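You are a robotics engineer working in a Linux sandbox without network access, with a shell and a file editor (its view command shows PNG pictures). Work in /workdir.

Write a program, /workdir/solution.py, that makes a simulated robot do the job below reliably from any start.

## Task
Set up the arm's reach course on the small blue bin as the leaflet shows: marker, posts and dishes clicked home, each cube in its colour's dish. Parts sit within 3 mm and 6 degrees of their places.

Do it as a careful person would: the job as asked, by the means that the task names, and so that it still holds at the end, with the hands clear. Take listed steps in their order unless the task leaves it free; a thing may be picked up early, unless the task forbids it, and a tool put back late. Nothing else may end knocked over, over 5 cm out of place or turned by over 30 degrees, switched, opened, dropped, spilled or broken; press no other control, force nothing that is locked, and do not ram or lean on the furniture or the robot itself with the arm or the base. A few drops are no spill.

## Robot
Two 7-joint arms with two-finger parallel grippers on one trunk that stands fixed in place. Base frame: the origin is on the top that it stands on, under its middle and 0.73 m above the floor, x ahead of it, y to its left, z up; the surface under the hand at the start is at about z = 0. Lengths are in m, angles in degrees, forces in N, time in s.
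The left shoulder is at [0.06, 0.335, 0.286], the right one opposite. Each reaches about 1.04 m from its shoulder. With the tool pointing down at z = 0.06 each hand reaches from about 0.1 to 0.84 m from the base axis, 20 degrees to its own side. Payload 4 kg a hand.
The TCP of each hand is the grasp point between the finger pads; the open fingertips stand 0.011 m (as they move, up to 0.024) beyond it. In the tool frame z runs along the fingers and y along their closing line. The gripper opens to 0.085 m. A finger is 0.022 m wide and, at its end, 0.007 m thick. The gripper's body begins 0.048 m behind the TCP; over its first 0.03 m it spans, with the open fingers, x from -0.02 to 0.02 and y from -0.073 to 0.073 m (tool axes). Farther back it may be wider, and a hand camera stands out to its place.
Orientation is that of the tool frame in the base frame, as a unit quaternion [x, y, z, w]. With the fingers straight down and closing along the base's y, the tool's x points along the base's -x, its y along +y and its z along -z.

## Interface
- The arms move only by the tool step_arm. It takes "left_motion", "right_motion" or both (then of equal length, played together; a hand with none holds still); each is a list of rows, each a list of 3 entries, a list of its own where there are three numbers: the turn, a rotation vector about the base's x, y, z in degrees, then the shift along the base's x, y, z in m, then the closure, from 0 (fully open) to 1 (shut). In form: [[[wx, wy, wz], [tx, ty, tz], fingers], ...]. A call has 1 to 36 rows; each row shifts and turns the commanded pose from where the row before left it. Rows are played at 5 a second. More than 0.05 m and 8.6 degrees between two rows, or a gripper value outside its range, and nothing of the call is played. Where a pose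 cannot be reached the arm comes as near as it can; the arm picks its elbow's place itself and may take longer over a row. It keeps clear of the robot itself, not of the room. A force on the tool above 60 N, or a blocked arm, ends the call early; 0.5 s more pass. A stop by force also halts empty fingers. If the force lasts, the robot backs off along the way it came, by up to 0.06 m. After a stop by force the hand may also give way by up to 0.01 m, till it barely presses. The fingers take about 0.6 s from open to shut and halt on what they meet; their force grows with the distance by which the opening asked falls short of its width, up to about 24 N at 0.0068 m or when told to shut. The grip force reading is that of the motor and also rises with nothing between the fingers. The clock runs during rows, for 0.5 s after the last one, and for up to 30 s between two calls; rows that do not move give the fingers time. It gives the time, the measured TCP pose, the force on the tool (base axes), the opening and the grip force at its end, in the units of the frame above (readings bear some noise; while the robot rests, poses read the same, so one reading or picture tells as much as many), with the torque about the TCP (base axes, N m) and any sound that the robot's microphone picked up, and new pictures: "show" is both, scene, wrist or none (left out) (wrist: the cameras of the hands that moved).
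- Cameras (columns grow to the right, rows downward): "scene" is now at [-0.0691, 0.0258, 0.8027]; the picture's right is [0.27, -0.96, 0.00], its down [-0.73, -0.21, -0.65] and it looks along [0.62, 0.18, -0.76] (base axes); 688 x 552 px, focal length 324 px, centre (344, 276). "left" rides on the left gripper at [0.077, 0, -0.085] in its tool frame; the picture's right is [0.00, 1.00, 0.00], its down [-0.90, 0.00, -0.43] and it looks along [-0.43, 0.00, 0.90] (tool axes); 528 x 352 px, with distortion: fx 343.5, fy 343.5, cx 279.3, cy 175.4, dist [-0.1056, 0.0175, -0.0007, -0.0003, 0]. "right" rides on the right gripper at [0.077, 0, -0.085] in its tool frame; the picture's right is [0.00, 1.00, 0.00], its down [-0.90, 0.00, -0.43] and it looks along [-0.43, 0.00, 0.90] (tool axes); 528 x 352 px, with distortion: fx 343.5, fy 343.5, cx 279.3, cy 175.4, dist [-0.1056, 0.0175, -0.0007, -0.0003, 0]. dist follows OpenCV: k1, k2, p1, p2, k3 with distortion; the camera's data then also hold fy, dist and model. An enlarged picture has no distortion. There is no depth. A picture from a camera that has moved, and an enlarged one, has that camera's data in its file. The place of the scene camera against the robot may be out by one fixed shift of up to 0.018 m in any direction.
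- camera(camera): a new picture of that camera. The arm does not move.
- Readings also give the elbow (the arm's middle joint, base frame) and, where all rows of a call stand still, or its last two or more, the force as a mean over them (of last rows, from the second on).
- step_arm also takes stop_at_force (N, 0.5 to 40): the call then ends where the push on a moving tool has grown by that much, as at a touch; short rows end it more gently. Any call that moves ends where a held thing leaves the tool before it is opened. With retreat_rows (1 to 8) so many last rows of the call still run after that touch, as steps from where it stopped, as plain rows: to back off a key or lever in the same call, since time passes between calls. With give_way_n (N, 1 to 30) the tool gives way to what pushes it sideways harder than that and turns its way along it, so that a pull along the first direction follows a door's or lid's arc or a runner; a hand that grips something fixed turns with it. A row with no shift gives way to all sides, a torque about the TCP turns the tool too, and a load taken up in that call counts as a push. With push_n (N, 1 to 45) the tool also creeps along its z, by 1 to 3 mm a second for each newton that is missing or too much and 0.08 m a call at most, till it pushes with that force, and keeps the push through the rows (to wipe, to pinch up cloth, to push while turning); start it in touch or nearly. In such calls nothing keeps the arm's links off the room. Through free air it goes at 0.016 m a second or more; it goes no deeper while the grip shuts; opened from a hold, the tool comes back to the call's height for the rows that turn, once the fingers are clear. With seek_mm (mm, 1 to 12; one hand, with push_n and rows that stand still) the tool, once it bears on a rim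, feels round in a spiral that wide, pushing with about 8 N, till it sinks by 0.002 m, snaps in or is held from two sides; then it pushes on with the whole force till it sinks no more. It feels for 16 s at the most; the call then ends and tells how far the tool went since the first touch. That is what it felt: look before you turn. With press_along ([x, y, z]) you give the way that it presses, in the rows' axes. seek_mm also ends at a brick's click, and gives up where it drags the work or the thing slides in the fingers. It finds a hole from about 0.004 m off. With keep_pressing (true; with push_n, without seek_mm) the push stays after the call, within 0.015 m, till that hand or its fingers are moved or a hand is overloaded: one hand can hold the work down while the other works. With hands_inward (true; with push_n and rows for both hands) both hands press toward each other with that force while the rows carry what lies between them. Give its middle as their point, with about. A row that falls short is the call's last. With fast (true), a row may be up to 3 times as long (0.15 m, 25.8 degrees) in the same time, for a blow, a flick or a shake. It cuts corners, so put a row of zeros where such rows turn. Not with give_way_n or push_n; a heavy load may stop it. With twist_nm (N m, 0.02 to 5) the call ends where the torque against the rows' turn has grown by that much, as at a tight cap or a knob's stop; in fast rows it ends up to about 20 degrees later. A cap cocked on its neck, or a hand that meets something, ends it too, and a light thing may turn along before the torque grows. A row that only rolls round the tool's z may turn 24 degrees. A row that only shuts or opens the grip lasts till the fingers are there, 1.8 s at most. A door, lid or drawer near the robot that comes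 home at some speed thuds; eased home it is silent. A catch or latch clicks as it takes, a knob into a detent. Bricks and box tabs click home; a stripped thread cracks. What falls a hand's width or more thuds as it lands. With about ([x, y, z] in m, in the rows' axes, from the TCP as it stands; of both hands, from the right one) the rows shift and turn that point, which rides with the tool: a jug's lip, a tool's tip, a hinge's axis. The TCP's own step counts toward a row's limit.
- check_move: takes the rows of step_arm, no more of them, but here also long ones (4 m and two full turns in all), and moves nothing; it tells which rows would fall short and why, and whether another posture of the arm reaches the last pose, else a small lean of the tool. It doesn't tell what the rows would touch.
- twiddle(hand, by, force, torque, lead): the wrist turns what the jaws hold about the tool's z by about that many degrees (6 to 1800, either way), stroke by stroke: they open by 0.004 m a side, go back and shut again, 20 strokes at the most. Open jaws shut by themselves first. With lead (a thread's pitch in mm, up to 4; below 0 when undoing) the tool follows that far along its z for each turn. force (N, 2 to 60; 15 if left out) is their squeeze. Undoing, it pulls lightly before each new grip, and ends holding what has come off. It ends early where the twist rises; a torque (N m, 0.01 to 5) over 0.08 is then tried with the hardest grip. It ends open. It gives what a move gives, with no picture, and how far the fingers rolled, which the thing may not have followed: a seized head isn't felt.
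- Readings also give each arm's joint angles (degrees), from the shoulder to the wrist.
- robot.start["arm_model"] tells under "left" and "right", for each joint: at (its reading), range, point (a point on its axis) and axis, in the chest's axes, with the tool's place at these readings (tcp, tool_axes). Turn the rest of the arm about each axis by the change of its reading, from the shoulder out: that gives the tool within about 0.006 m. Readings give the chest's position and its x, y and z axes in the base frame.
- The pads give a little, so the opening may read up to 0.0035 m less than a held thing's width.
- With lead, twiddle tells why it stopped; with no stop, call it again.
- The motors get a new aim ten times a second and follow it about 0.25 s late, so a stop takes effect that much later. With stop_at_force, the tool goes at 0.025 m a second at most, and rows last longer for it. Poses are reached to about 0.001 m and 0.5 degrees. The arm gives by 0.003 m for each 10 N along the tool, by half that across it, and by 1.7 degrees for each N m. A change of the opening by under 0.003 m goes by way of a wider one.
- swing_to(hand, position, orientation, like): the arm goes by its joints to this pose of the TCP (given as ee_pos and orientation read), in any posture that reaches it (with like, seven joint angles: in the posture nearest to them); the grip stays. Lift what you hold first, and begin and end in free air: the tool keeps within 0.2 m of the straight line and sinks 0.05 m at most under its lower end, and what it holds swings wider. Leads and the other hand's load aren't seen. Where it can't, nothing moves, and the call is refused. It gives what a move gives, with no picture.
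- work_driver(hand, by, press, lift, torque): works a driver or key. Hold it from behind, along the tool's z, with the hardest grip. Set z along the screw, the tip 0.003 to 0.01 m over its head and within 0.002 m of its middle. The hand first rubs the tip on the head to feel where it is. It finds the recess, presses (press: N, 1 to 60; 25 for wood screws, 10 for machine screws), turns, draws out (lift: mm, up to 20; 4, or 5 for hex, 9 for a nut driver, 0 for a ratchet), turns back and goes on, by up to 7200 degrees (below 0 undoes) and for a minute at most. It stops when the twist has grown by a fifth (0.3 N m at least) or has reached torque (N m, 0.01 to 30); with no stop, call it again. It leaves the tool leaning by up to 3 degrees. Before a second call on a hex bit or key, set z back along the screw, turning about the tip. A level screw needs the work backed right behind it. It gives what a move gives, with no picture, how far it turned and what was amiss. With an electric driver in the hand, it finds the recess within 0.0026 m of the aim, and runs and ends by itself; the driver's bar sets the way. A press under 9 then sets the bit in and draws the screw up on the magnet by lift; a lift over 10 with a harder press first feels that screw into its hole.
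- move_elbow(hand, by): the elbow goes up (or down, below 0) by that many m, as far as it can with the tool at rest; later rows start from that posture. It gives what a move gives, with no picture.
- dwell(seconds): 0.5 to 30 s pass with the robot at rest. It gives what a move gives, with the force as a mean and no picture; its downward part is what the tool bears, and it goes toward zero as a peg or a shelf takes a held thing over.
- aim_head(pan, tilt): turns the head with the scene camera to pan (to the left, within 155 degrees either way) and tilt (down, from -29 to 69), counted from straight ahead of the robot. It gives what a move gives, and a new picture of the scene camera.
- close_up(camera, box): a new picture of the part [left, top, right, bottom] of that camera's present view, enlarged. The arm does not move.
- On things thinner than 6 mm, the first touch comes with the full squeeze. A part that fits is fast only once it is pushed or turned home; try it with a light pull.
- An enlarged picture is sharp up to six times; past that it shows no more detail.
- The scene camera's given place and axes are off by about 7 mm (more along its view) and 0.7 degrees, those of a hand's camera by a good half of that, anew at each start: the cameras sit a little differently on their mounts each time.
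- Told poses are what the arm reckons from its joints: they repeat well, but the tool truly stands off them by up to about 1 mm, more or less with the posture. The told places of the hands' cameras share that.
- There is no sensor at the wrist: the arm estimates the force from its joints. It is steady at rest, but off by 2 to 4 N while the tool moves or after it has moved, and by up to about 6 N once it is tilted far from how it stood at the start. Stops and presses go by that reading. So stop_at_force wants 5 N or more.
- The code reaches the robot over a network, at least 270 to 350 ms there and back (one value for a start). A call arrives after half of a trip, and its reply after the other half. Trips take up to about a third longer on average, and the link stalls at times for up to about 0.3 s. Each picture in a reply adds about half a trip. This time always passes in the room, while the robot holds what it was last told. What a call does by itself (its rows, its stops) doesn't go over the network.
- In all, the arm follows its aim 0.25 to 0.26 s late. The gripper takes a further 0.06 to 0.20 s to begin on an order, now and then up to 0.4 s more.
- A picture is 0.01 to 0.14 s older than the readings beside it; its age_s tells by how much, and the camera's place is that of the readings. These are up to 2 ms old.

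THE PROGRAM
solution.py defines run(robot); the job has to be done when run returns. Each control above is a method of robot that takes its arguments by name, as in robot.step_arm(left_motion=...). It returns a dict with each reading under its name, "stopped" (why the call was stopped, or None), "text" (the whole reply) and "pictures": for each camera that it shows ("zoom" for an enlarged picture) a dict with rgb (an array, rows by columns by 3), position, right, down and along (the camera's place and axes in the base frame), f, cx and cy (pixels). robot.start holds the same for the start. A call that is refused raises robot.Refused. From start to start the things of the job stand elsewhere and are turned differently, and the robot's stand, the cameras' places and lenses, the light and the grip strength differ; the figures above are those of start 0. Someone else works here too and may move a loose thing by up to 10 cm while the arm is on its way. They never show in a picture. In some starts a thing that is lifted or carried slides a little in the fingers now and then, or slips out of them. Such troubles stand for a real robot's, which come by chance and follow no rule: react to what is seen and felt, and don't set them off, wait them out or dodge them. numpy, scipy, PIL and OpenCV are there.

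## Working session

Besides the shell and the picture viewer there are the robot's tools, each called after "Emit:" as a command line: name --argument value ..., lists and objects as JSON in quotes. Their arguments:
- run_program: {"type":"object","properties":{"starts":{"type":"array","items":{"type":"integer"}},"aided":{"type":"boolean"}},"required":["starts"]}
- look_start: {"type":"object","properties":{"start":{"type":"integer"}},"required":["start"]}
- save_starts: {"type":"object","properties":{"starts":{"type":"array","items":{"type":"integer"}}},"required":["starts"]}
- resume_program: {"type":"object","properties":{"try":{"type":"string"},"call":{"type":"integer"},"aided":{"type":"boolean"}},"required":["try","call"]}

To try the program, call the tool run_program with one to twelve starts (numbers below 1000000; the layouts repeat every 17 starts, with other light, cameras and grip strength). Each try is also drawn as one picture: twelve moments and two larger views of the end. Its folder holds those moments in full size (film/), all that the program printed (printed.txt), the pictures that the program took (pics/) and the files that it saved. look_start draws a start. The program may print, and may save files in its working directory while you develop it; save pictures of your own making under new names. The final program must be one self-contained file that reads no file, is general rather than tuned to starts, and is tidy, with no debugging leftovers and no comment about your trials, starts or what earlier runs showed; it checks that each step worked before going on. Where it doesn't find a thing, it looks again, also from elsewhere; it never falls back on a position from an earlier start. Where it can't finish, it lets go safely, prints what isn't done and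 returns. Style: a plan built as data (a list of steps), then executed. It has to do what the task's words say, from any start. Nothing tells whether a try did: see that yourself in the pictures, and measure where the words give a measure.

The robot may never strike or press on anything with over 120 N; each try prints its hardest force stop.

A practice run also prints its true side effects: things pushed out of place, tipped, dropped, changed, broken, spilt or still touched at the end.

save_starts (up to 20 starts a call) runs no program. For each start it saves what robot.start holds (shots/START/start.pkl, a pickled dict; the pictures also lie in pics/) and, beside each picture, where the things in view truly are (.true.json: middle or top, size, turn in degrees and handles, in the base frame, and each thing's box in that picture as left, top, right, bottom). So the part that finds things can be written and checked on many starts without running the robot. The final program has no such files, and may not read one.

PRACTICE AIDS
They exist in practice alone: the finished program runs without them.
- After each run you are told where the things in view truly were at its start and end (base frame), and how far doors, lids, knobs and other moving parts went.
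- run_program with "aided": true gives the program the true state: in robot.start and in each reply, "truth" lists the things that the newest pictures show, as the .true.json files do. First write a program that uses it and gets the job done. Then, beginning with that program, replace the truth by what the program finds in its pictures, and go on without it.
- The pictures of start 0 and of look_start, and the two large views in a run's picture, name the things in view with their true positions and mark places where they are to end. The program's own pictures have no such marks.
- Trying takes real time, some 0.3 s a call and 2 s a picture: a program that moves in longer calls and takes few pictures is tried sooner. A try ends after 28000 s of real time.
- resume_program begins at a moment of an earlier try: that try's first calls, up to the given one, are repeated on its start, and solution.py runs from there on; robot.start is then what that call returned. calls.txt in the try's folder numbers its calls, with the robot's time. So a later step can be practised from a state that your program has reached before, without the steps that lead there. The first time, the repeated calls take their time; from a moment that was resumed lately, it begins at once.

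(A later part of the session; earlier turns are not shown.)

```bash
cd /workdir && cat tools/t_plan.py && cat tools/build.py && cat src/90_dev.py
```

```text
import sys; sys.path.insert(0,'/workdir/tools')
from t_why import *
for s in map(int,sys.argv[1:]):
    J,k=setup(s); W=J.world; H=J.hands; out='%d:'%s; t0=time.time()
    W.table_spots += [*to_world(W.plate, [(x * 0.08, y * 0.14, 0) for x in (-1, 1) for y in (-1, 1)]), *(arm.shoulder for arm in H.arms)]
    for p in W.parts.values():
        if p.pose is not None:
          try:
            m=J.choose_move(p)
            if m.arm is not H.arm:
                H.state={**H.state,H.arm.side+'_joint angles':np.degrees(H.arm.inverse(H.arm.parking[None])[0][0])}; H.select(m.arm); m.arm.calibrated=True
            a=np.degrees(np.arctan2(m.grip[0,2],-m.grip[2,2]))
            o=' %s%s a%d c%.1f%s'%(''.join(w[:1] for w in p.name.split()),'' if m.arm.side=='left' else '(R)',round(a),m.cost,' SIDE%s'%m.place[:2,3].round(2) if m.place is not None else '')
            hand=np.concatenate([finger_balls(p.width+m.spare),body_balls(p.width+m.spare)])
            q1=m.arm.inverse(approach(m.pick)[-1:])[0][0]
            r1=Router(m.arm,W.obstacles(),hand,H.joints(),q1).route()
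            pl_=[m] if m.place is not None else place_options(m,W,p,spun(p,W.goal(p)))
            q2=m.arm.inverse(approach(pl_[0].place)[-1:])[0][0]
            r2=Router(m.arm,W.obstacles(p),np.concatenate([hand,load_balls(p,m.grip)]),q1,q2).route()
            o+=' r%s%s'%tuple('X' if x is None else len(x)-1 for x in(r1,r2))
            H.state={**H.state,m.arm.side+'_joint angles':np.degrees(q2)}
            if m.cost>2.5 or 'X' in o or 'R' in o or m.spare!=0.016: out+=o+' sp%d |'%(m.spare*1000)
          except Setback as e: out+=' !!'+str(e)
        p.pose=W.goal(p); p.home=True
    print(out,'%.0fs'%(time.time()-t0),flush=True)
import sys,glob
src='\n'.join(open(f).read() for f in sorted(glob.glob('/workdir/src/[1-5]*.py')))
if len(sys.argv)>1:
    src+=open('/workdir/src/90_dev.py').read()+'MAX_SETBACKS=%s\nSTOP_AFTER=%r\n'%(sys.argv[1],sys.argv[2] if len(sys.argv)>2 else None)
    if len(sys.argv)>3: src+=open(sys.argv[3]).read()
compile(src,'solution.py','exec'); open('/workdir/solution.py','w').write(src); print(len(src.split('\n')),'lines')


# ================================================================ DEV HOOKS
import pickle as _pk, time as _time, copy as _copy, traceback as _tb
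_LOG = open("log.txt", "w", buffering=1)
_J = {}
def _log(*a):
    print("%6.1f" % _J["job"].hands.state["t"] if "job" in _J else "", *a, file=_LOG)
def _mm(v): return np.round(np.asarray(v) * 1000, 1).tolist()
def _truth(part, pose):
    if pose is None: return "nopose"
    T = _J["job"].hands.state.get("truth") or []
    c = [t for t in T if t["name"].endswith(part.kind)]
    m = to_world(pose, [0, 0, part.shape.height / 2])
    if not c: return "at%s tilt%.1f" % (np.round(m, 3).tolist(), tilt_of(pose))
    t = min(c, key=lambda t: np.linalg.norm(m - t["centre"]))
    y = " dyaw%.0f" % ((np.degrees(yaw_of(pose)) - t["yaw"] + 45) % 90 - 45) if part.kind == "cube" else ""
    return "at%s err%s tilt%.1f/%s%s" % (np.round(m, 3).tolist(), _mm(m - t["centre"]), tilt_of(pose), t["tilt"], y)
def _wrap(cls, name):
    def deco(f):
        old = getattr(cls, name)
        setattr(cls, name, lambda self, *a, **k: f(old, self, *a, **k))
    return deco
@_wrap(Job, "__init__")
def _(old, self, robot):
    old(self, robot); _J["job"] = self; _J["n"] = 0; _J["calls"] = 0
@_wrap(Hands, "call")
def _(old, self, control, **k):
    _J["calls"] += 1
    try:
        r = old(self, control, **k)
    except self.robot.Refused as e:
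        _log("   REFUSED", control, str(e)[:200]); raise
    if "pictures" in r and r["pictures"]: _J["pic"] = r["pictures"]
    s = self.arm.side
    if (r.get("stopped") and k.get("stop_at_force") not in (FEEL, CLICK, STIFF)) or r.get("heard") not in (None, "snap"):
        went = [l.split(":")[1].strip() for l in r["text"].split("\n") if "went since" in l]
        _log("   #%d" % _J["calls"], control, {a: b for a, b in k.items() if a in ("push_n", "stop_at_force")}, str(r.get("stopped"))[:90], "heard", r.get("heard"), went, "F", r.get(s + "_force"), "w", r.get(s + "_grip_width"))
    elif "short" in r.get("text", ""):
        _log("   #%d" % _J["calls"], control, [l for l in r["text"].split("\n") if "short" in l])
    return r
@_wrap(Hands, "swing")
def _(old, self, pose, joints):
    old(self, pose, joints)
    d = np.degrees(np.abs(self.joints() - joints).max())
    if d > 12: _log("   swing posture differs", np.degrees(joints).round(), np.degrees(self.joints()).round())
@_wrap(Hands, "look")
def _(old, self):
    v = old(self); _J["n"] += 1
    p = dict(_J["pic"][self.arm.side]); p["png"] = cv2.imencode(".png", p.pop("rgb"))[1]
    w = self.world
    _pk.dump(dict(pic=p, truth=self.state.get("truth"), mount=self.arm.mount, tool=self.tool, opening=self.opening, held=self.held and self.held.name, grip=self.grip,
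                  plate=w.plate, leaflet=w.leaflet, seated=[q.name for q in w.parts.values() if q.seated], propped=[q.name for q in w.parts.values() if q.propped], strayed={q.name: q.last_place for q in w.parts.values()}, parts={q.name: (q.pose, q.score, q.home) for q in (w.holder, *w.parts.values())}, call=_J["calls"], side=self.arm.side), open("look%03d.pkl" % _J["n"], "wb"))
    _log("  look%03d #%d" % (_J["n"], _J["calls"]))
    return v
@_wrap(Hands, "set_opening")
def _(old, self, o):
    old(self, o)
    if o == 0: _log("   closed", self.opening, self.state[self.arm.side + "_grasp_force"], self.state[self.arm.side + "_force"])
@_wrap(Job, "calibrate")
def _(old, self):
    old(self); m = self.hands.arm.mount
    _log("calibrated", self.hands.arm.side, _mm(m[:3]), np.degrees(m[3:6]).round(2), "sag", _mm(m[6]), "plate", self.world.plate[:3, 3].round(4), np.degrees(yaw_of(self.world.plate)).round(2))
@_wrap(Job, "find_leaflet")
def _(old, self):
    old(self); L = self.world.leaflet
    _log("leaflet", None if L is None else (L[:2, 3].round(3), np.degrees(yaw_of(L)).round()))
@_wrap(Job, "find_parts")
def _(old, self):
    old(self)
    _log("parts", [(p.name, round(float(p.score), 2), None if p.pose is None else p.middle.round(2).tolist() + [round(float(tilt_of(p.pose)))]) for p in (self.world.holder, *self.world.parts.values())])
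@_wrap(Job, "choose_move")
def _(old, self, part):
    m = old(self, part)
    _log(" move", part.name, m.arm.side, "lean%.0f cost%.1f spare%d" % (np.degrees(np.arctan2(m.grip[0, 2], -m.grip[2, 2])), m.cost, m.spare * 1000), "" if m.place is None else "SIDE %s tilt %.0f->%.0f%s" % (m.place[:3, 3].round(2), tilt_of(part.pose), tilt_of(m.place @ m.grip), " propped" * part.propped), "cpu%.0f" % _time.process_time())
    return m
@_wrap(Job, "aim")
def _(old, self, part, move, limit):
    before = part.middle; m = old(self, part, move, limit)
    _log("   aim", "ok" if m else "REPLAN", "s%.2f" % part.score, _truth(part, part.pose), "moved", None if part.pose is None else _mm(part.middle - before))
    return m
def _inhand(self, part):
    h = self.hands; T = [t for t in (h.state.get("truth") or []) if t["name"].endswith(part.kind)]
    if not T: return ""
    pose = h.tool @ h.grip; m = to_world(pose, [0, 0, part.shape.height / 2]); t = min(T, key=lambda t: np.linalg.norm(m - t["centre"]))
    return "true-est(part axes)%s tilt%.1f/%s" % (_mm((t["centre"] - m) @ pose[:3, :3]), tilt_of(pose), t["tilt"])
@_wrap(Job, "note_grip")
def _(old, self, part):
    g = self.hands.grip.copy(); _J["fits"] = []; old(self, part)
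    _log("   noted", _J["fits"], _mm(to_local(g, self.hands.grip[:3, 3])), _inhand(self, part))
@_wrap(Job, "aim_anew")
def _(old, self, part, place):
    g = self.hands.grip.copy(); _J["fits"] = []; p = old(self, part, place)
    _log("   ANEW", _J["fits"], _mm(to_local(g, self.hands.grip[:3, 3])), _mm((p - place)[:3, 3]), _inhand(self, part)); return p
@_wrap(Job, "grip_higher")
def _(old, self, part):
    _log("   REGRIP", _inhand(self, part)); old(self, part)
@_wrap(Job, "slide")
def _(old, self, part):
    _J["fits"] = []; s = old(self, part)
    _log("   slide", _J["fits"], "slid%.1f" % (1000 * s), _inhand(self, part))
    return s
@_wrap(Fitter, "fit")
def _(old, self, *a, **k):
    s = old(self, *a, **k); _J.setdefault("fits", []).append(round(float(s.score), 2)); return s
@_wrap(Job, "check_plate")
def _(old, self, view):
    b = self.world.plate; ok = old(self, view); p = self.world.plate
    _log("   plate", ok, len(match_holes(view, p)[0]), _mm(p[:3, 3] - b[:3, 3]), "%.2f" % np.degrees(yaw_of(p) - yaw_of(b)), "z%.4f" % p[2, 3])
    return ok
@_wrap(Hands, "push")
def _(old, self, target, force, **k):
    part = self.held; before = self.tool; old(self, target, force, **k)
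    if part is not None and self.tool[2, 3] > 0.12:
        _log("   pushed", force, "SNAP" if part.seated else "-", "before", _mm((before - target)[:2, 3]), "vs landing", _mm((self.tool @ self.grip)[:3, 3] - self.world.landing(part)[:3, 3]), "" if self.state["stopped"] else "nostop")
@_wrap(Job, "measure")
def _(old, self, part, view, *c, **k):
    _J["fits"] = []; ok = old(self, part, view, *c, **k)
    _log("   base" if c else "   sits", part.name, ok, _J["fits"], np.round(np.array(self.world.offset(part)) * [1000, 1], 1).tolist() if part.pose is not None else None, _truth(part, part.pose))
    return ok
@_wrap(Job, "recover")
def _(old, self):
    try: old(self)
    except Exception as e: _log("!! RECOVER", e if isinstance(e, Setback) else _tb.format_exc()); raise
@_wrap(Part, "lose")
def _(old, self, *a, **k):
    _log("   LOST", self.name, "score%.2f" % self.score); old(self, *a, **k)
_execute = execute
def execute(job, step):
    if step.arguments and step.arguments[0].home: return True
    if _J.get("stop"): return True
    _log("==", step.title, "#%d" % _J["calls"], "cpu%.0f" % _time.process_time())
    def action(job, *a):
        try: return step.action(job, *a)
        except (Setback, job.hands.robot.Refused) as e:
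            _log("!! SETBACK", e); _J["setbacks"] = _J.get("setbacks", 0) + 1
            if _J["setbacks"] >= MAX_SETBACKS: _J["stop"] = True
            raise
        except Exception:
            _log("Error", _tb.format_exc()); _J["stop"] = True
            raise
    try:
        ok = _execute(job, step._replace(action=action))
    except Exception:
        _log(_tb.format_exc()); raise
    if step.title == STOP_AFTER: _J["stop"] = True
    return ok
```

```bash
cd /workdir && cat src/30_plan.py
```

```text
# ---------------------------------------------------------------- planning

class Arm:
    """One arm's kinematics, from the model that the robot tells, and the mount of its camera."""

    def __init__(self, start, side):
        model = start["arm_model"][side]
        axes, origin = np.array(start["chest axes"]).T, np.array(start["chest position"])
        self.side = side
        self.mount = np.zeros(7)
        self.calibrated = False
        self.casts = []
        self.grip_middles = [0.0]
        self.told = np.radians(model["at"])
        self.limits = np.radians(model["range"]).T
        self.points = np.array(model["point"]) @ axes.T + origin
        self.axes = unit(np.array(model["axis"]) @ axes.T)
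        self.tool = make_pose(Rotation.from_matrix(axes @ np.array(model["tool_axes"]).T).as_matrix(),
                              axes @ model["tcp"] + origin)
        tool, points, axes = (values[0] for values in self.forward(np.zeros((1, 7))))
        self.signs = np.sign(axes[:, 1] + axes[:, 2])
        self.stretched = tool[:3, :3]
        self.shoulder = np.append(points[0, :2], points[1, 2])
        self.upper, self.fore, self.hand = np.diff([*points[1::2, 2], tool[2, 3]])
        outward = np.sign(self.shoulder[1])
        self.parking = make_pose(turn("z", np.radians(-120 * outward)) @ TOOL_DOWN, (0.24, 0.62 * outward, 0.40))

    def forward(self, joints):
        """Tool poses, points on the joints and the joints' axes for rows of joint angles."""
        rotation, shift = np.tile(np.eye(3), (len(joints), 1, 1)), np.zeros((len(joints), 3))
        points, axes = [], []
        for point, axis, angle in zip(self.points, self.axes, (joints - self.told).T):
            points.append(rotation @ point + shift)
            axes.append(rotation @ axis)
            rotation = rotation @ Rotation.from_rotvec(angle[:, None] * axis).as_matrix()
            shift = points[-1] - rotation @ point
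        return make_pose(rotation, shift) @ self.tool, np.stack(points, 1), np.stack(axes, 1)

    def inverse(self, tools):
        """Joint angles with the elbow up for rows of tool poses, and the room (radians) left to the limits."""
        aims = tools[:, :3, 3].copy()
        for _ in range(3):
            reach = aims - self.hand * tools[:, :3, 2] - self.shoulder
            bend = np.arccos(np.clip(((reach ** 2).sum(1) - self.upper ** 2 - self.fore ** 2)
                                     / (2 * self.upper * self.fore), -1, 1))
            pan = np.arctan2(reach[:, 1], reach[:, 0])
            lift = (np.arctan2(np.hypot(reach[:, 0], reach[:, 1]), reach[:, 2])
                    - np.arctan2(self.fore * np.sin(bend), self.upper + self.fore * np.cos(bend)))
            wrist = (turn("z", pan) @ turn("y", lift + bend)).swapaxes(1, 2) @ tools[:, :3, :3] @ self.stretched.T
            pitch = np.arccos(np.clip(wrist[:, 2, 2], -1, 1))
            joints = self.signs * np.stack([pan, lift, 0 * pan, bend, np.arctan2(wrist[:, 1, 2], wrist[:, 0, 2]),
                                            pitch, np.arctan2(wrist[:, 2, 1], -wrist[:, 2, 0])], 1)
            misses = tools[:, :3, 3] - self.forward(joints)[0][:, :3, 3]
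            aims += misses
        room = np.minimum(joints - self.limits[0], self.limits[1] - joints).min(1)
        room = np.minimum.reduce([room, pitch - np.radians(12), bend - np.radians(12)])
        return joints, np.where(np.linalg.norm(misses, axis=1) < 0.008, room, -1)

    def balls(self, joints, hand, tools=None):
        """Centres (a set for each row of joints) and radii of the hand's balls, then of the arm's."""
        found, points, _ = self.forward(joints)
        shoulder, elbow, wrist = (points[:, None, k] for k in (1, 3, 5))
        shares = np.linspace(0.4, 1, 5)[:, None], np.linspace(0.15, 1, 7)[:, None]
        centres = [to_world(found if tools is None else tools, hand[:, :3]),
                   shoulder + shares[0] * (elbow - shoulder), elbow + shares[1] * (wrist - elbow)]
        return np.concatenate(centres, 1), np.concatenate([hand[:, 3], [0.05] * 4, [0.07], [0.05] * 6, [0.06]])


def finger_reach(opening):
    """How far the fingertips stand beyond the TCP."""
    return np.sqrt(0.057 ** 2 - (opening / 2 - 0.0051) ** 2) - 0.032


def both_sides(balls):
    balls = np.array(balls, float)
    return np.concatenate([balls, balls[balls[:, 1] > 0] * (1, -1, 1, 1)])


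def finger_balls(opening):
    """Balls (x, y, z, radius in the tool frame) that cover the fingers."""
    half, tip = opening / 2, finger_reach(opening)
    pads = [(x, half + 0.0035, tip - back, 0.0037) for x in (-0.0075, 0, 0.0075) for back in (0.0035, 0.015, 0.028)]
    return both_sides(pads + [(0, half + 0.008, tip - back, 0.007) for back in (0.014, 0.027)])


def body_balls(opening):
    """Balls that cover the rest of the hand and its cameras."""
    half, tip = opening / 2, finger_reach(opening)
    links = [(x, half + 0.008, tip - 0.044, 0.011) for x in (-0.006, 0.006)]
    links += list(np.linspace((0, half + 0.024, tip - 0.05, 0.012), (0, 0.060, -0.08, 0.014), 4))
    palm = [(0, 0.015, -0.068, 0.021), (0, 0.025, -0.09, 0.022), (-0.042, 0, -0.095, 0.019), (-0.042, 0, -0.112, 0.019)]
    stem = [(0, 0, z, 0.043) for z in np.linspace(-0.125, -0.265, 5)]
    cameras = [(0.081, 0, -0.098, 0.024), (0.055, 0, -0.112, 0.012), (0.062, 0, -0.155, 0.023), (0.062, 0.03, -0.155, 0.023)]
    return both_sides(links + palm + stem + cameras)


def hand_hulls(opening):
    """Sets of corners (tool frame) around the pads, knuckles and links, which the hand's camera can't see past."""
    half, tip = opening / 2, finger_reach(opening)
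    pad = [(half + out, tip - back) for out in (0, 0.008) for back in (0.0005, 0.038)]
    knuckle = [(half + out, tip - back) for out, back in ((0.007, 0.012), (0.016, 0.019), (0.021, 0.04), (0.002, 0.038),
                                                          (0.001, 0.06), (0.02, 0.06))]
    link = [(half + 0.010, tip - 0.042), (half + 0.028, tip - 0.042), (0.075, -0.075), (half + 0.005, tip - 0.07)]
    return [np.array([(x, side * y, z) for x in (-FINGER_HALF, FINGER_HALF) for y, z in corners])
            for corners in (pad, knuckle, link) for side in (-1, 1)]


def load_balls(part, grip):
    """Small balls on a held part; grip is its pose in the tool frame."""
    points = to_world(grip, part.shape.edges(np.array([1.0, 0, 0]))[0][::3])
    return np.concatenate([points, np.full(points.shape[:-1] + (1,), 0.002)], -1)


def clearance(obstacles, centres, radii, fingers=0):
    """The least gap beyond the margins for each set of balls, and the same but for fingers near a floor."""
    least = roomy = np.full(centres.shape[:-2], np.inf)
    for item in obstacles:
        gaps = item.shape.distance(to_local(item.pose, centres)) - radii - item.margin
        least = np.minimum(least, gaps.min(-1))
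        roomy = np.minimum(roomy, gaps[..., fingers * item.floor:].min(-1))
    return least, roomy


class Router:
    """Finds postures that lead clear of everything from start to goal. Barred lists (from, to) pairs to leave out."""

    def __init__(self, arm, obstacles, hand, start, goal, barred=()):
        self.arm, self.obstacles, self.hand, self.barred = arm, obstacles + [LOW_AIR], hand, barred
        self.ends = np.array([start, goal])
        self.tools = arm.forward(self.ends)[0]
        self.slack = self.gaps(self.ends) - 0.002
        self.limits = arm.limits + [[0.05], [-0.05]]

    def route(self):
        """The route over postures near the straight way, or else through a narrow passage; None if there is none."""
        raised, room = self.arm.inverse(np.concatenate([shifted(self.tools, UP * z) for z in (0.04, 0.08, 0.15, 0.25)]))
        lifted = [np.linspace(*self.ends, 7) - np.eye(7)[1] * angle for angle in (0.15, 0.3, 0.5)]
        scattered = np.repeat(lifted[1], 12, 0) + RANDOM.normal(0, 0.3, (84, 7))
        nodes = np.clip(np.concatenate([raised[room > 0.05], *lifted, scattered]), *self.limits)
        route = self.shortest(nodes[self.free(nodes)])
        return self.passage() if route is None else route

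    def gaps(self, joints):
        return clearance(self.obstacles, *self.arm.balls(joints, self.hand))[0]

    def free(self, joints):
        """Whether postures keep their distance from everything. Near the route's ends, less will do."""
        away = cdist(self.arm.forward(joints)[0][:, :3, 3], self.tools[:, :3, 3])
        return self.gaps(joints) >= np.minimum((self.slack + 0.2 * away).min(1), 0.02)

    def clear(self, first, second):
        return (not any(np.abs(np.array(pair) - [first, second]).max() < 0.05 for pair in self.barred)
                and self.free(np.linspace(first, second, int(3 + np.abs(second - first).sum() / 0.03))).all())

    def shortest(self, nodes):
        """The shortest clear route over some of the nodes, or None."""
        nodes = np.concatenate([self.ends, nodes])
        places = self.arm.forward(nodes)[0][:, :3, 3]
        lengths = (0.3 + cdist(nodes, nodes, "chebyshev") + 0.15 * cdist(nodes, nodes, "cityblock")
                   + 3 * cdist(places, places))
        checked = {}
        while len(checked) < 200:
            before = dijkstra(lengths, indices=0, return_predecessors=True)[1]
            if before[1] < 0:
                break
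            route = [1]
            while route[0] != 0:
                route.insert(0, before[route[0]])
            for leg in zip(route, route[1:]):
                checked[leg] = checked.get(leg) or self.clear(*nodes[list(leg)])
                if not checked[leg]:
                    lengths[leg] = np.inf
                    break
            else:
                return nodes[route]
        return None

    def passage(self):
        """Grows a tree of free postures from each end till they meet. Gives the route through them, or None."""
        trees = [[[end]] for end in self.ends]
        for side in (0, 1) * 125:
            own, other = (np.array([branch[-1] for branch in trees[k]]) for k in (side, 1 - side))
            joining = np.argsort(cdist(other, own).min(1) + RANDOM.uniform(0, 0.5, len(other)))[:3]
            around = RANDOM.choice(np.concatenate([own, other]), 9) + RANDOM.normal(0, (1, 1, 0, 1, 1, 1, 0.5), (9, 7))
            aims = np.concatenate([other[joining], np.clip(around, *self.limits)])
            roots = cdist(aims, own).argmin(1)
            shares = np.minimum(1, 0.9 / (np.abs(aims - own[roots]).sum(1, keepdims=True) + 1e-9))
            lines = np.linspace(own[roots], own[roots] + shares * (aims - own[roots]), 21, axis=1)[:, 1:]
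            counts = self.free(lines.reshape(-1, 7)).reshape(len(aims), -1).cumprod(1).sum(1)
            for k, (root, line, count) in enumerate(zip(roots, lines, counts)):
                if k < len(joining) and count == len(line) and shares[k] == 1:
                    return self.shortened((trees[side][root] + trees[1 - side][joining[k]][::-1])[::1 - 2 * side])
                if count > 2:
                    trees[side].append(trees[side][root] + [line[count - 2]])
        return None

    def shortened(self, route):
        """The route without the postures that can be skipped."""
        kept = [0]
        while kept[-1] < len(route) - 1:
            skips = (k for k in range(len(route) - 1, kept[-1] + 1, -1) if self.clear(route[kept[-1]], route[k]))
            kept.append(next(skips, kept[-1] + 1))
        return np.array(route)[kept]


def approach(tools):
    """The way out from tool poses: straight up by LIFT, then back along the fingers to the hover pose."""
    up = LIFT * np.array([0, 0.5, 1, 1, 1, 1])[:, None]
    back = BACK / 3 * np.array([0, 0, 0, 1, 2, 3])[:, None]
    tools = tools[..., None, :, :]
    return shifted(tools, up * UP - back * tools[..., :3, 2])


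def serving_costs(arm, world, part, tools, grips, spare, leeway=0.0):
    """How awkward it is to take or leave the part at each tool pose; infinite where it can't be done."""
    ways = approach(tools)
    count = ways.shape[1]
    joints, room = arm.inverse(ways.reshape(-1, 4, 4))
    joints, room = joints.reshape(-1, count, 7), room.reshape(-1, count).min(1)
    usable = (room > 0.06 - 25 * leeway) & (np.ptp(joints, axis=1).max(1) < 0.9)
    costs = np.full(len(tools), np.inf)
    if usable.any():
        ways, grips, obstacles = ways[usable], grips[usable], world.obstacles(without=part)
        fingers = np.concatenate([finger_balls(part.width), finger_balls(part.width + spare)])
        hand = np.concatenate([fingers, body_balls(part.width + spare)])
        balls = arm.balls(joints[usable].reshape(-1, 7), hand, ways.reshape(-1, 4, 4))
        least, roomy = (gaps.reshape(-1, count).min(1) for gaps in clearance(obstacles, *balls, len(fingers)))
        load = to_world(ways[:, 2:] @ grips[:, None], load_balls(part, np.eye(4))[:, :3])
        carried = clearance(obstacles, load, 0.001)[0].min(1)
        middles = to_world(ways[:, 0] @ grips, part.shape.middle[None])[:, 0]
        blind = sum(hidden(obstacles, middles, to_world(ways[:, k], CAMERA_PLACE[None])[:, 0]) for k in (2, -1))
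        costs[usable] = np.where((least > -leeway) & (carried > -4 * leeway),
                                 2.5 * ramp(roomy, 0.018, 0) ** 2 + ramp(carried, 0.008, 0) + 2.0 * blind
                                 + ramp(room[usable], 0.35, 0.06), np.inf)
    return costs, joints[:, -1]


def spun(part, pose):
    """The poses that look the same as this one and keep the y axis, along which the fingers close, level."""
    poses = pose @ make_pose(turn("z", part.shape.spins))
    return poses[np.abs(poses[:, 2, 1]) < 0.3]


# Pick and place are tool poses; grip is the part's pose in the tool frame.
Move = namedtuple("Move", "cost arm pick grip spare place")


def off_floor(tools, floor, opening, reach, least=0.0):
    """The tool poses, raised till the fingertips' corners clear the floor, and by least in any case."""
    corners = [(x, side * opening / 2, reach) for x in (-FINGER_HALF, FINGER_HALF) for side in (-1, 1)]
    short = floor + 0.002 - to_world(tools, corners)[..., 2].min(-1)
    return shifted(tools, np.maximum(short, least)[..., None] * UP)


def contact(shape, grips, reach):
    """How much of a part's body lies between the pads, as a share of what makes a full grip."""
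    x, _, z = np.moveaxis(to_world(grips, np.linspace(shape.low, shape.high, 40)[:, None] * UP), -1, 0)
    padded = (np.abs(x) < FINGER_HALF) & (z < reach) & (z > reach - 0.037)
    return padded.mean(-1) * (shape.high - shape.low) / min(shape.high - shape.low, 0.016)


def best_picks(arm, world, part, joints, tools, grips, costs, spare, leeway=0.0):
    """From each column of a table of tool poses, the cheapest that clears the part and its surroundings."""
    opening = part.width + spare
    hand = np.concatenate([finger_balls(opening) + (0, 0, 0, 0.005), body_balls(opening)])
    free = (part.shape.distance(to_world(np.linalg.inv(grips), hand[:, :3])) - hand[:, 3]).min(-1)
    tried = np.isfinite(costs) & (free > -0.003) & (tilt_of(tools) > 179 - STEEPEST)
    costs = np.where(tried, costs + 0.8 * np.radians(180 - tilt_of(tools)) ** 2, np.inf)
    for failed in part.failed_picks:
        alike = np.einsum("...ij,ij->...j", tools[..., :3, :3], failed[:3, :3])
        costs += 2.0 * (np.abs(alike[..., 1]) > 0.85) + 2.0 * (alike.sum(-1) > 2.5)
    if tried.any():
        serving, postures = serving_costs(arm, world, part, tools[tried], grips[tried], spare, leeway)
        costs[tried] += serving + 0.25 * np.abs(postures - joints).max(1) + 0.1 * np.abs(postures[:, 6])
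    return [Move(costs[best, k], arm, tools[best, k], grips[best, k], spare, None)
            for k, best in enumerate(costs.argmin(0)) if costs[best, k] < np.inf]


def square_picks(arm, world, part, joints, pose):
    """For each style and each lean of the tool against the part, the best way to take it at a pose."""
    shape, reach, bases = part.shape, finger_reach(part.width), spun(part, pose)[:, None]
    leans = np.radians(np.arange(-180, 180, 10))
    rotations = TOOL_DOWN @ turn("y", leans)
    lowest = {"dish": 0.005, "cube": 0.011}.get(part.kind, max(PEG + 0.004, shape.height - 0.046))
    heights = np.where(np.cos(leans) > 0.2, lowest + 0.010 * np.cos(leans) + FINGER_HALF * np.abs(np.sin(leans)),
                       shape.middle[2])
    usual = bases @ make_pose(rotations, heights[:, None] * UP - (reach - 0.010) * rotations[:, :, 2])
    for spare, higher in STYLES if len(bases) else ():
        tools = off_floor(usual, world.floor(to_world(pose, shape.middle)), part.width + spare, reach, higher)
        grips = np.linalg.inv(tools) @ bases
        held = contact(shape, grips, reach)
        costs = 2 * ramp(held, 1, 0.5) + 8 * np.abs(bases[..., 2, 1]) + 1.2 * (leans - 0.1) ** 2 + 200 * higher
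        yield from best_picks(arm, world, part, joints, tools, grips, np.where(held > 0.5, costs, np.inf), spare)


def rough_picks(arm, world, part, joints, pose):
    """Ways to get the part's middle between the fingers, however it is turned against them."""
    shape, reach, middle = part.shape, finger_reach(part.width), to_world(pose, part.shape.middle)
    for spare in (spare for spare in ROUGH_SPARES if part.width + spare <= FULL_OPENING):
        yaws, leans, rolls, offsets = RANDOM.uniform(-1, 1, (4, 250, 12)) * np.c_[[np.pi, 1.05, 0.4, 0.008]][..., None]
        rotations = turn("z", yaws) @ TOOL_DOWN @ turn("y", leans) @ turn("x", rolls)
        places = middle + offsets[..., None] * rotations[..., 0] - (reach - 0.004) * rotations[..., 2]
        tools = off_floor(make_pose(rotations, places), world.floor(middle), part.width + spare, reach)
        grips = np.linalg.inv(tools) @ pose
        held = contact(shape, grips, reach)
        costs = 3 * ramp(held, 1, 0.3) + 3 * np.abs(rolls) + 100 * np.abs(offsets) + 3 * np.abs(grips[..., 1, 2])
        costs = np.where(held > 0.3, costs + 60 * spare, np.inf)
        yield from best_picks(arm, world, part, joints, tools, grips, costs, spare, leeway=0.001)


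def place_options(move, world, part, goals):
    """The move, completed for each of the goals that it can serve. The cheapest come first."""
    tools = goals @ np.linalg.inv(move.grip)
    tools = tools[tilt_of(tools) > 179 - STEEPEST]
    if not len(tools):
        return []
    costs, postures = serving_costs(move.arm, world, part, tools, np.broadcast_to(move.grip, tools.shape), LET_GO)
    costs += 0.2 * np.abs(postures - move.arm.inverse(move.pick[None])[0]).max(1)
    return [move._replace(cost=move.cost + costs[k], place=tools[k]) for k in np.argsort(costs) if costs[k] < np.inf]


def direct_move(picks, world, part):
    """The cheapest of the picks that can take the part straight to its place and keep that in view, or None."""
    best = None
    for pick in picks:
        if best is not None and pick.cost > best.cost:
            break
        if -45 < np.degrees(np.arctan2(pick.grip[0, 2], -pick.grip[2, 2])) < 65:
            for move in place_options(pick, world, part, spun(part, world.landing(part)))[:1]:
                best = move if best is None or move.cost < best.cost else best
    return best


def side_moves(picks, world, part, rotations):
    """Moves that set the part down on a free spot of the table in one of the orientations, turned any way.

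    The more upright it ends, the earlier the move comes.
    """
    if not picks:
        return []
    cells = table_cells(world)
    cells = cells[Delaunay(np.array(world.table_spots)[:, :2]).find_simplex(cells[:, :2]) >= 0]
    room = gap([item for item in world.obstacles(without=part) if item is not TABLE], cells + 0.015 * UP)
    costs = 3 * ramp(room, 0.10, 0.04) + 4 * np.linalg.norm(cells - picks[0].pick[:3, 3], axis=1)
    spots = []
    for k in np.argsort(costs):
        if room[k] > 0.04 and len(spots) < 4 and all(np.linalg.norm(cells[k] - other) > 0.07 for other in spots):
            spots.append(cells[k])
    rotations = [turn("z", yaw) @ rotation for yaw in np.radians(np.arange(0, 360, 30)) for rotation in rotations]
    goals = np.reshape([resting_pose(part.shape, rotation, cell) for cell in spots for rotation in rotations], (-1, 4, 4))
    moves = [move for pick in picks[:36] for move in place_options(pick, world, part, goals)[:3]]
    return sorted(moves, key=lambda move: move.cost + tilt_of(move.place @ move.grip) / 12)


def set_down_rotations(part, most=180):
    """The orientations, tilted by less than most, in which a part may be set down. A dish on edge falls on its hub."""
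    tilts = {"cube": [0], "dish": [0, 42, -42, 75, -75, 90, -90]}.get(part.kind, [0, 90, -90])
    return turn("y", np.radians([tilt for tilt in tilts if abs(tilt) < max(most, 1)]))


def can_carry(move, world, part):
    """Whether there is a route for the held part from the pick to the place."""
    hand = np.concatenate([finger_balls(part.width), body_balls(part.width), load_balls(part, move.grip)])
    ends = move.arm.inverse(approach(np.array([move.pick, move.place]))[:, -1])[0]
    return Router(move.arm, world.obstacles(without=part), hand, *ends).route() is not None


def table_cells(world):
    """Points 3 cm apart on what is level around the plate."""
    x, y = np.mgrid[-0.6:0.6:0.03, -0.6:0.6:0.03].reshape(2, -1)
    cells = to_world(world.plate, np.column_stack([x, y, 0 * x])[np.hypot(x, y) < 0.6])
    cells[:, 2] = world.floor(cells)
    return cells


def best_view(arm, world, hand, joints, target, distance, points, weights, earlier, facing):
    """The tool pose whose camera looks at target and sees the most weight of the points from the front, or None.

    It keeps to small moves, or, with earlier views given, to turns unlike theirs.
    """
    sides = [(0, 0)] + list(itertools.product(np.radians(np.arange(0, 360, 45)), np.radians([18, 36])))
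    rolls = turn("z", np.radians(np.arange(0, 360, 30)))
    obstacles, covers = world.obstacles(), world.fixtures()
    best, best_worth = None, 0
    for bearing, lean in sides:
        rotations = turn("z", bearing) @ turn("y", lean) @ TOOL_DOWN @ rolls @ turn("x", np.radians(-7))
        eye = target + distance * turn("z", bearing) @ turn("y", lean) @ UP
        tools = make_pose(rotations, eye) @ np.linalg.inv(make_pose(CAMERA_AXES, CAMERA_PLACE))
        postures, room = arm.inverse(tools)
        usable = (room > 0.1) & (clearance(obstacles, *arm.balls(postures, hand, tools))[0] > 0.015)
        if not usable.any():
            continue
        x, y, depth = np.moveaxis((points - eye) @ rotations, -1, 0)
        shown = (np.abs(x) < 0.68 * depth) & (np.abs(y) < 0.45 * depth) & ((y < 0.17 * depth) | (np.abs(x) < 0.28 * depth))
        seen = (shown & (depth < 0.6) & ~hidden(covers, points, eye)) @ weights / weights.sum()
        worth = seen * (unit(eye - target) @ facing) * (1 - 0.06 * np.abs(postures - joints).max(1))
        if len(earlier):
            alike = np.einsum("nij,mij->nm", tools[:, :3, :3], np.array(earlier)[:, :3, :3]).max(1)
            worth = seen * (0.2 + np.arccos(np.clip((alike - 1) / 2, 0, 1)))
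        if (worth * usable).max() > best_worth:
            best, best_worth = tools[(worth * usable).argmax()], (worth * usable).max()
    return best
```

```bash
cd /workdir && cat src/40_move.py; (OMP_NUM_THREADS=1 python3 tools/t_plan.py 0 2 4 6 8 10 12 14 16 > /tmp/p0.txt 2>&1 & OMP_NUM_THREADS=1 python3 tools/t_plan.py 1 3 5 7 9 11 13 15 > /tmp/p1.txt 2>&1; wait); cat /tmp/p0.txt /tmp/p1.txt
```

```text
# ---------------------------------------------------------------- moving

class Hands:
    """Works one arm at a time while the other is parked, and knows what the fingers hold."""

    def __init__(self, robot, world):
        self.robot, self.world = robot, world
        self.state = robot.start
        self.arms = [Arm(robot.start, side) for side in ("left", "right")]
        world.arm_bases = [Obstacle(Round((0, 0.34, 0.05)), make_pose(place=(*arm.shoulder[:2], 0)), 0.008, False)
                           for arm in self.arms]
        self.closure = 0.0
        self.held = None
        self.grip = None

    def call(self, control, **arguments):
        before, reply = self.tool, getattr(self.robot, control)(**arguments)
        self.state = {**self.state, "heard": None, "stopped": None, **reply}
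        part, heard = self.held, str(self.state["heard"])
        if part is not None and ("snap" in heard or "pop" in heard):
            part.seated = heard.rfind("snap") > heard.rfind("pop")
        if part is not None and self.opening < 0.004:
            self.held = None
            part.lose(before @ self.grip)
            raise Setback(f"the {part.name} slipped out of the fingers")
        return reply

    def joints(self, arm=None):
        return np.radians(self.state[f"{(arm or self.arm).side}_joint angles"])

    @property
    def tool(self):
        rotation = Rotation.from_quat(self.state[f"{self.arm.side}_orientation"])
        return make_pose(rotation.as_matrix(), self.state[f"{self.arm.side}_ee_pos"] - self.sag)

    @property
    def sag(self):
        """How much higher the tool's place reads than it is."""
        return self.arm.mount[6] * UP

    @property
    def opening(self):
        return min(self.state[f"{self.arm.side}_grip_width"], FULL_OPENING)

    def balls(self):
        """The balls of the hand and of what it holds."""
        load = [] if self.held is None else [load_balls(self.held, self.grip)]
        return np.concatenate([finger_balls(self.opening), body_balls(self.opening), *load])

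    def mind(self, arm, parked=False):
        """Makes the arm other than this one an obstacle: as it stands, or as it would when parked."""
        other, = (each for each in self.arms if each is not arm)
        joints = other.inverse(other.parking[None])[0] if parked else self.joints(other)[None]
        centres, radii = other.balls(joints, body_balls(FULL_OPENING)[::2])
        self.world.idle_arm = Obstacle(Balls(centres[0], radii), np.eye(4), 0.02, False)

    def select(self, arm):
        self.mind(arm)
        self.arm = arm
        self.closure = 1 - self.opening / FULL_OPENING

    def park(self):
        if np.linalg.norm(self.tool[:3, 3] - self.arm.parking[:3, 3]) > 0.02:
            self.travel(self.arm.parking)

    def step(self, rows, **options):
        return self.call("step_arm", **{f"{self.arm.side}_motion": rows}, **options)

    def still(self, count=1):
        return [[[0, 0, 0], [0, 0, 0], self.closure]] * count

    def set_opening(self, opening):
        self.closure = float(np.clip(1 - opening / FULL_OPENING, 0, 1))
        self.step(self.still())

    def glide(self, *targets, touch=None, pace=0.015):
        """Goes in straight lines through the targets. With touch (N) it tells whether that force stopped it."""
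        rows, start = [], self.tool
        for target in targets:
            spin = Rotation.from_matrix(target[:3, :3] @ start[:3, :3].T).as_rotvec(degrees=True)
            shift = target[:3, 3] - start[:3, 3]
            count = int(max(np.linalg.norm(shift) / pace, np.linalg.norm(spin) / 4)) + 1
            rows += [[(spin / count).tolist(), (shift / count).tolist(), self.closure]] * count
            start = target
        self.step(rows[:36], **({"stop_at_force": touch} if touch else {}))
        return bool(self.state["stopped"])

    def reach(self, *targets, touch=None):
        """Like glide, where nothing should be in the way."""
        self.glide(*targets, touch=touch)
        if np.linalg.norm(self.tool[:3, 3] - targets[-1][:3, 3]) > 0.005:
            raise Setback("the hand was stopped on its way")

    def push(self, place, force, depth=None):
        """Goes slowly down to a place and beyond it till the force is reached."""
        target = shifted(place, -(depth or 0.009 + 0.0006 * force) * UP)
        if not self.glide(target, touch=force, pace=0.002 if force > FEEL else 0.001):
            self.step([[[0, 0, 0], (self.tool - target)[:3, 3].tolist(), self.closure]])

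    def withdraw(self):
        """Goes up and back to the hover pose."""
        self.glide(*approach(self.tool)[[2, -1]])

    def travel(self, target):
        if not self.find_way(target):
            raise Setback("the arm found no way")

    def find_way(self, target):
        """Swings to a pose in free air, around what is in the way. Tells whether there was a way."""
        goal, barred = self.arm.inverse(target[None])[0][0], []
        while len(barred) < 6:
            obstacles = self.world.obstacles(without=self.held)
            route = Router(self.arm, obstacles, self.balls(), self.joints(), goal, barred).route()
            if route is None:
                break
            try:
                for leg in zip(route, route[1:]):
                    for joints in np.linspace(*leg, int(np.abs(leg[1] - leg[0]).max() / 1.8) + 2)[1:]:
                        self.swing(target if np.allclose(joints, goal) else self.arm.forward(joints[None])[0][0], joints)
                return True
            except self.robot.Refused:
                barred.append(leg)
        return False

    def swing(self, pose, joints):
        self.call("swing_to", hand=self.arm.side, position=(pose[:3, 3] + self.sag).tolist(),
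                  orientation=Rotation.from_matrix(pose[:3, :3]).as_quat().tolist(), like=np.degrees(joints).tolist())
        if np.linalg.norm(self.tool[:3, 3] - pose[:3, 3]) > 0.02:
            raise Setback("the arm was stopped on its way")

    def look(self):
        picture = self.call("camera", camera=self.arm.side)["pictures"][self.arm.side]
        self.arm.casts.append(grey_balance(picture["rgb"]))
        view = View(picture, self.arm.mount, np.median(self.arm.casts, 0))
        for corners in hand_hulls(self.opening):
            view.cover(to_world(self.tool, corners))
        return view

    def look_at(self, target, distance, points, weights=None, earlier=(), facing=UP):
        """Goes to a good view of the points around target and takes it; None where there is none."""
        weights = np.ones(len(points)) if weights is None else weights
        pose = best_view(self.arm, self.world, self.balls(), self.joints(), target, distance, points, weights,
                         earlier, facing)
        return self.look() if pose is not None and self.find_way(pose) else None
0: 6s
2: 6s
4: 6s
6: 6s
8: od a50 c3.3 r22 sp16 | 6s
10: sm a-90 c6.9 SIDE[ 0.31 -0.08] r11 sp9 | 7s
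12: 6s
14: sm a60 c4.6 SIDE[ 0.35 -0.11] r12 sp16 | yp a50 c3.4 SIDE[ 0.36 -0.1 ] r22 sp16 | oc a-42 c2.4 SIDE[0.8  0.32] r21 sp22 | 9s
16: pc a-38 c2.8 SIDE[0.71 0.42] r11 sp22 | 10s
1: sm(R) a30 c4.8 r12 sp16 | yp(R) a20 c0.8 r22 sp16 | gp(R) a-30 c1.3 r22 sp16 | op(R) a20 c0.7 r22 sp16 | pp(R) a20 c0.8 r12 sp16 | yd a-20 c2.8 r12 sp16 | 6s
3: yc a-42 c7.1 SIDE[ 0.06 -0.16] r44 sp22 | oc(R) a-10 c4.3 SIDE[0.23 0.29] r43 sp16 | pc(R) a10 c0.5 r11 sp16 | 26s
5: 5s
7: sm a-30 c2.5 r12 sp16 | 5s
9: 6s
11: sm a-40 c2.5 r22 sp16 | 5s
13: gc a-38 c3.2 SIDE[0.8  0.32] r21 sp22 | 9s
15: 6s
```

```bash
cd /workdir && python3 tools/build.py 8
```

```text
2117 lines
```

Emit:
run_program --starts '[71,48,33,41]' --aided true

```text
start 71: the program ran to its end; ended at 780 s after 385 calls; force stops 0; side effects: none; picture: runs/014_start71/film.png
truly, at the start (base frame, m): target cube middle [0.376, 0.312, 0.016], turned -13.0 degrees; target cube middle [0.02, 0.136, 0.016], turned 114.0 degrees; target cube middle [0.292, 0.337, 0.016], turned -112.0 degrees; target cube middle [0.09, 0.223, 0.016], turned 173.0 degrees; start marker middle [0.117, -0.18, 0.015], turned -49.0 degrees; target post middle [0.107, -0.117, 0.025], turned 33.0 degrees; target dish middle [0.175, 0.367, 0.012], turned -145.0 degrees; target post middle [0.355, -0.105, 0.038], turned 91.0 degrees; target dish middle [0.462, 0.286, 0.012], turned 92.0 degrees; target post middle [0.181, -0.109, 0.045], turned 91.0 degrees; target dish middle [0.193, 0.268, 0.012], turned 114.0 degrees; target post middle [0.297, -0.106, 0.052], turned 91.0 degrees; target dish middle [0.366, 0.232, 0.012], turned 84.0 degrees; peg plate middle [0.258, 0.08, 0.125], turned 90.0 degrees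; small bin lid middle [0.255, 0.08, 0.119], turned 90.0 degrees; small bin middle [0.255, 0.08, 0.063], turned 90.0 degrees
truly, at the end (base frame, m): target cube middle [0.305, 0.032, 0.194], turned -1.0 degrees; target cube middle [0.26, 0.124, 0.209], turned 0.0 degrees; target cube middle [0.211, 0.033, 0.223], turned 180.0 degrees; target cube middle [0.168, 0.078, 0.237], turned 180.0 degrees; start marker middle [0.351, 0.121, 0.136], turned -19.0 degrees; target post middle [0.305, 0.032, 0.146], turned 46.0 degrees; target dish middle [0.305, 0.032, 0.173], turned -130.0 degrees; target post middle [0.259, 0.122, 0.153], turned 76.0 degrees; target dish middle [0.259, 0.123, 0.187], turned 93.0 degrees; target post middle [0.213, 0.033, 0.16], turned 121.0 degrees; target dish middle [0.213, 0.033, 0.201], turned 114.0 degrees; target post middle [0.167, 0.078, 0.167], turned 121.0 degrees; target dish middle [0.168, 0.078, 0.215], turned 8.0 degrees; wheel roller middle [0.143, -0.597, 0.02], turned 90.0 degrees; wheel roller middle [0.143, -0.649, 0.02], turned 90.0 degrees; power plug middle [0.247, 0.589, 0.008], turned 90.0 degrees
The course is set up.

start 48: the program ran to its end; ended at 930 s after 427 calls; force stops 0; side effects: none; picture: runs/014_start48/film.png
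truly, at the start (base frame, m): target cube middle [0.779, 0.291, 0.016], turned -116.0 degrees; target cube middle [0.597, 0.454, 0.016], turned 78.0 degrees; target cube middle [0.861, 0.378, 0.016], turned -102.0 degrees; target cube middle [0.658, 0.404, 0.016], turned 23.0 degrees; start marker middle [0.474, 0.011, 0.016], turned -86.0 degrees; target post middle [0.531, -0.003, 0.007], turned -128.0 degrees; target dish middle [0.715, 0.356, 0.012], turned -153.0 degrees; target post middle [0.431, 0.127, 0.038], turned 37.0 degrees; target dish middle [0.881, 0.268, 0.012], turned 118.0 degrees; target post middle [0.325, 0.266, 0.045], turned 37.0 degrees; target dish middle [0.49, 0.461, 0.012], turned -125.0 degrees; target post middle [0.395, 0.174, 0.052], turned 37.0 degrees; target dish middle [0.773, 0.409, 0.012], turned 51.0 degrees; course leaflet middle [0.368, 0.593, 0.133], turned 53.0 degrees; post holder middle [0.395, 0.174, 0.009], turned 37.0 degrees; peg plate middle [0.592, 0.228, 0.125], turned 45.0 degrees
truly, at the end (base frame, m): target cube middle [0.59, 0.163, 0.194], turned -134.0 degrees; target cube middle [0.621, 0.26, 0.209], turned 135.0 degrees; target cube middle [0.524, 0.229, 0.222], turned -134.0 degrees; target cube middle [0.522, 0.292, 0.237], turned 45.0 degrees; start marker middle [0.685, 0.195, 0.136], turned -25.0 degrees; target post middle [0.59, 0.163, 0.146], turned 10.0 degrees; target dish middle [0.59, 0.163, 0.173], turned 178.0 degrees; target post middle [0.62, 0.259, 0.153], turned 8.0 degrees; target dish middle [0.62, 0.259, 0.187], turned 133.0 degrees; target post middle [0.524, 0.228, 0.16], turned 38.0 degrees; target dish middle [0.524, 0.228, 0.201], turned -124.0 degrees; target post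 middle [0.523, 0.292, 0.167], turned 98.0 degrees; target dish middle [0.523, 0.292, 0.215], turned 67.0 degrees; course leaflet middle [0.368, 0.593, 0.133], turned 53.0 degrees
put in the start marker: the start marker was not found
The course is set up.

start 33: the program ran to its end; ended at 621 s after 300 calls; force stops 0; side effects: none; picture: runs/014_start33/film.png
truly, at the start (base frame, m): target cube middle [0.662, 0.506, 0.016], turned 48.0 degrees; target cube middle [0.822, 0.415, 0.016], turned -5.0 degrees; target cube middle [0.709, 0.46, 0.016], turned -124.0 degrees; start marker middle [0.749, 0.22, 0.015], turned -16.0 degrees; target post middle [0.255, 0.287, 0.025], turned 160.0 degrees; target dish middle [0.61, 0.447, 0.012], turned 35.0 degrees; target post middle [0.486, 0.097, 0.038], turned 39.0 degrees; target dish middle [0.754, 0.367, 0.012], turned -54.0 degrees; target post middle [0.376, 0.232, 0.045], turned 39.0 degrees; target dish middle [0.543, 0.557, 0.012], turned 31.0 degrees; target post middle [0.45, 0.142, 0.052], turned 39.0 degrees; target dish middle [0.67, 0.589, 0.012], turned -29.0 degrees; course leaflet middle [0.204, 0.591, 0.133], turned 46.0 degrees; peg plate middle [0.522, 0.298, 0.125], turned 45.0 degrees; small bin lid middle [0.52, 0.3, 0.119], turned 45.0 degrees; post holder middle [0.45, 0.142, 0.009], turned 39.0 degrees
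truly, at the end (base frame, m): target cube middle [0.52, 0.234, 0.194], turned 135.0 degrees; target cube middle [0.55, 0.33, 0.209], turned 44.0 degrees; target cube middle [0.455, 0.299, 0.223], turned -44.0 degrees; target cube middle [0.453, 0.363, 0.237], turned -135.0 degrees; start marker middle [0.616, 0.266, 0.136], turned -46.0 degrees; target post middle [0.52, 0.234, 0.146], turned 115.0 degrees; target dish middle [0.52, 0.234, 0.173], turned 36.0 degrees; target post middle [0.551, 0.331, 0.153], turned 54.0 degrees; target dish middle [0.551, 0.331, 0.187], turned -84.0 degrees; target post middle [0.455, 0.299, 0.16], turned 39.0 degrees; target dish middle [0.455, 0.299, 0.201], turned -14.0 degrees; target post middle [0.454, 0.364, 0.167], turned 55.0 degrees; target dish middle [0.454, 0.364, 0.215], turned 3.0 degrees; course leaflet middle [0.204, 0.591, 0.133], turned 46.0 degrees
The course is set up.

start 41: the program ran to its end; ended at 600 s after 313 calls; force stops 0; side effects: none; picture: runs/014_start41/film.png
truly, at the start (base frame, m): target cube middle [0.81, 0.404, 0.016], turned -122.0 degrees; target cube middle [0.575, 0.669, 0.016], turned -175.0 degrees; target cube middle [0.635, 0.57, 0.016], turned -28.0 degrees; target cube middle [0.653, 0.372, 0.016], turned -49.0 degrees; start marker middle [0.193, 0.17, 0.015], turned -177.0 degrees; target post middle [0.329, 0.433, 0.025], turned -43.0 degrees; target dish middle [0.715, 0.342, 0.012], turned 52.0 degrees; target post middle [0.447, 0.16, 0.038], turned 45.0 degrees; target dish middle [0.813, 0.294, 0.012], turned -13.0 degrees; target post middle [0.324, 0.283, 0.045], turned 45.0 degrees; target dish middle [0.658, 0.474, 0.012], turned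 140.0 degrees; target post middle [0.406, 0.201, 0.052], turned 45.0 degrees; target dish middle [0.539, 0.56, 0.012], turned -47.0 degrees; peg plate middle [0.522, 0.298, 0.125], turned 45.0 degrees; small bin lid middle [0.52, 0.3, 0.119], turned 45.0 degrees; course leaflet middle [0.251, 0.605, 0.133], turned 59.0 degrees
truly, at the end (base frame, m): target cube middle [0.52, 0.235, 0.194], turned -135.0 degrees; target cube middle [0.551, 0.331, 0.209], turned 135.0 degrees; target cube middle [0.455, 0.299, 0.223], turned -45.0 degrees; target cube middle [0.455, 0.363, 0.237], turned 45.0 degrees; start marker middle [0.617, 0.266, 0.136], turned -72.0 degrees; target post middle [0.521, 0.234, 0.146], turned -58.0 degrees; target dish middle [0.521, 0.234, 0.173], turned 23.0 degrees; target post middle [0.552, 0.331, 0.153], turned 61.0 degrees; target dish middle [0.552, 0.331, 0.187], turned 33.0 degrees; target post middle [0.456, 0.299, 0.16], turned 45.0 degrees; target dish middle [0.456, 0.299, 0.201], turned 155.0 degrees; target post middle [0.454, 0.363, 0.167], turned 75.0 degrees; target dish middle [0.455, 0.363, 0.215], turned -46.0 degrees; course leaflet middle [0.251, 0.605, 0.133], turned 59.0 degrees
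The course is set up.
```

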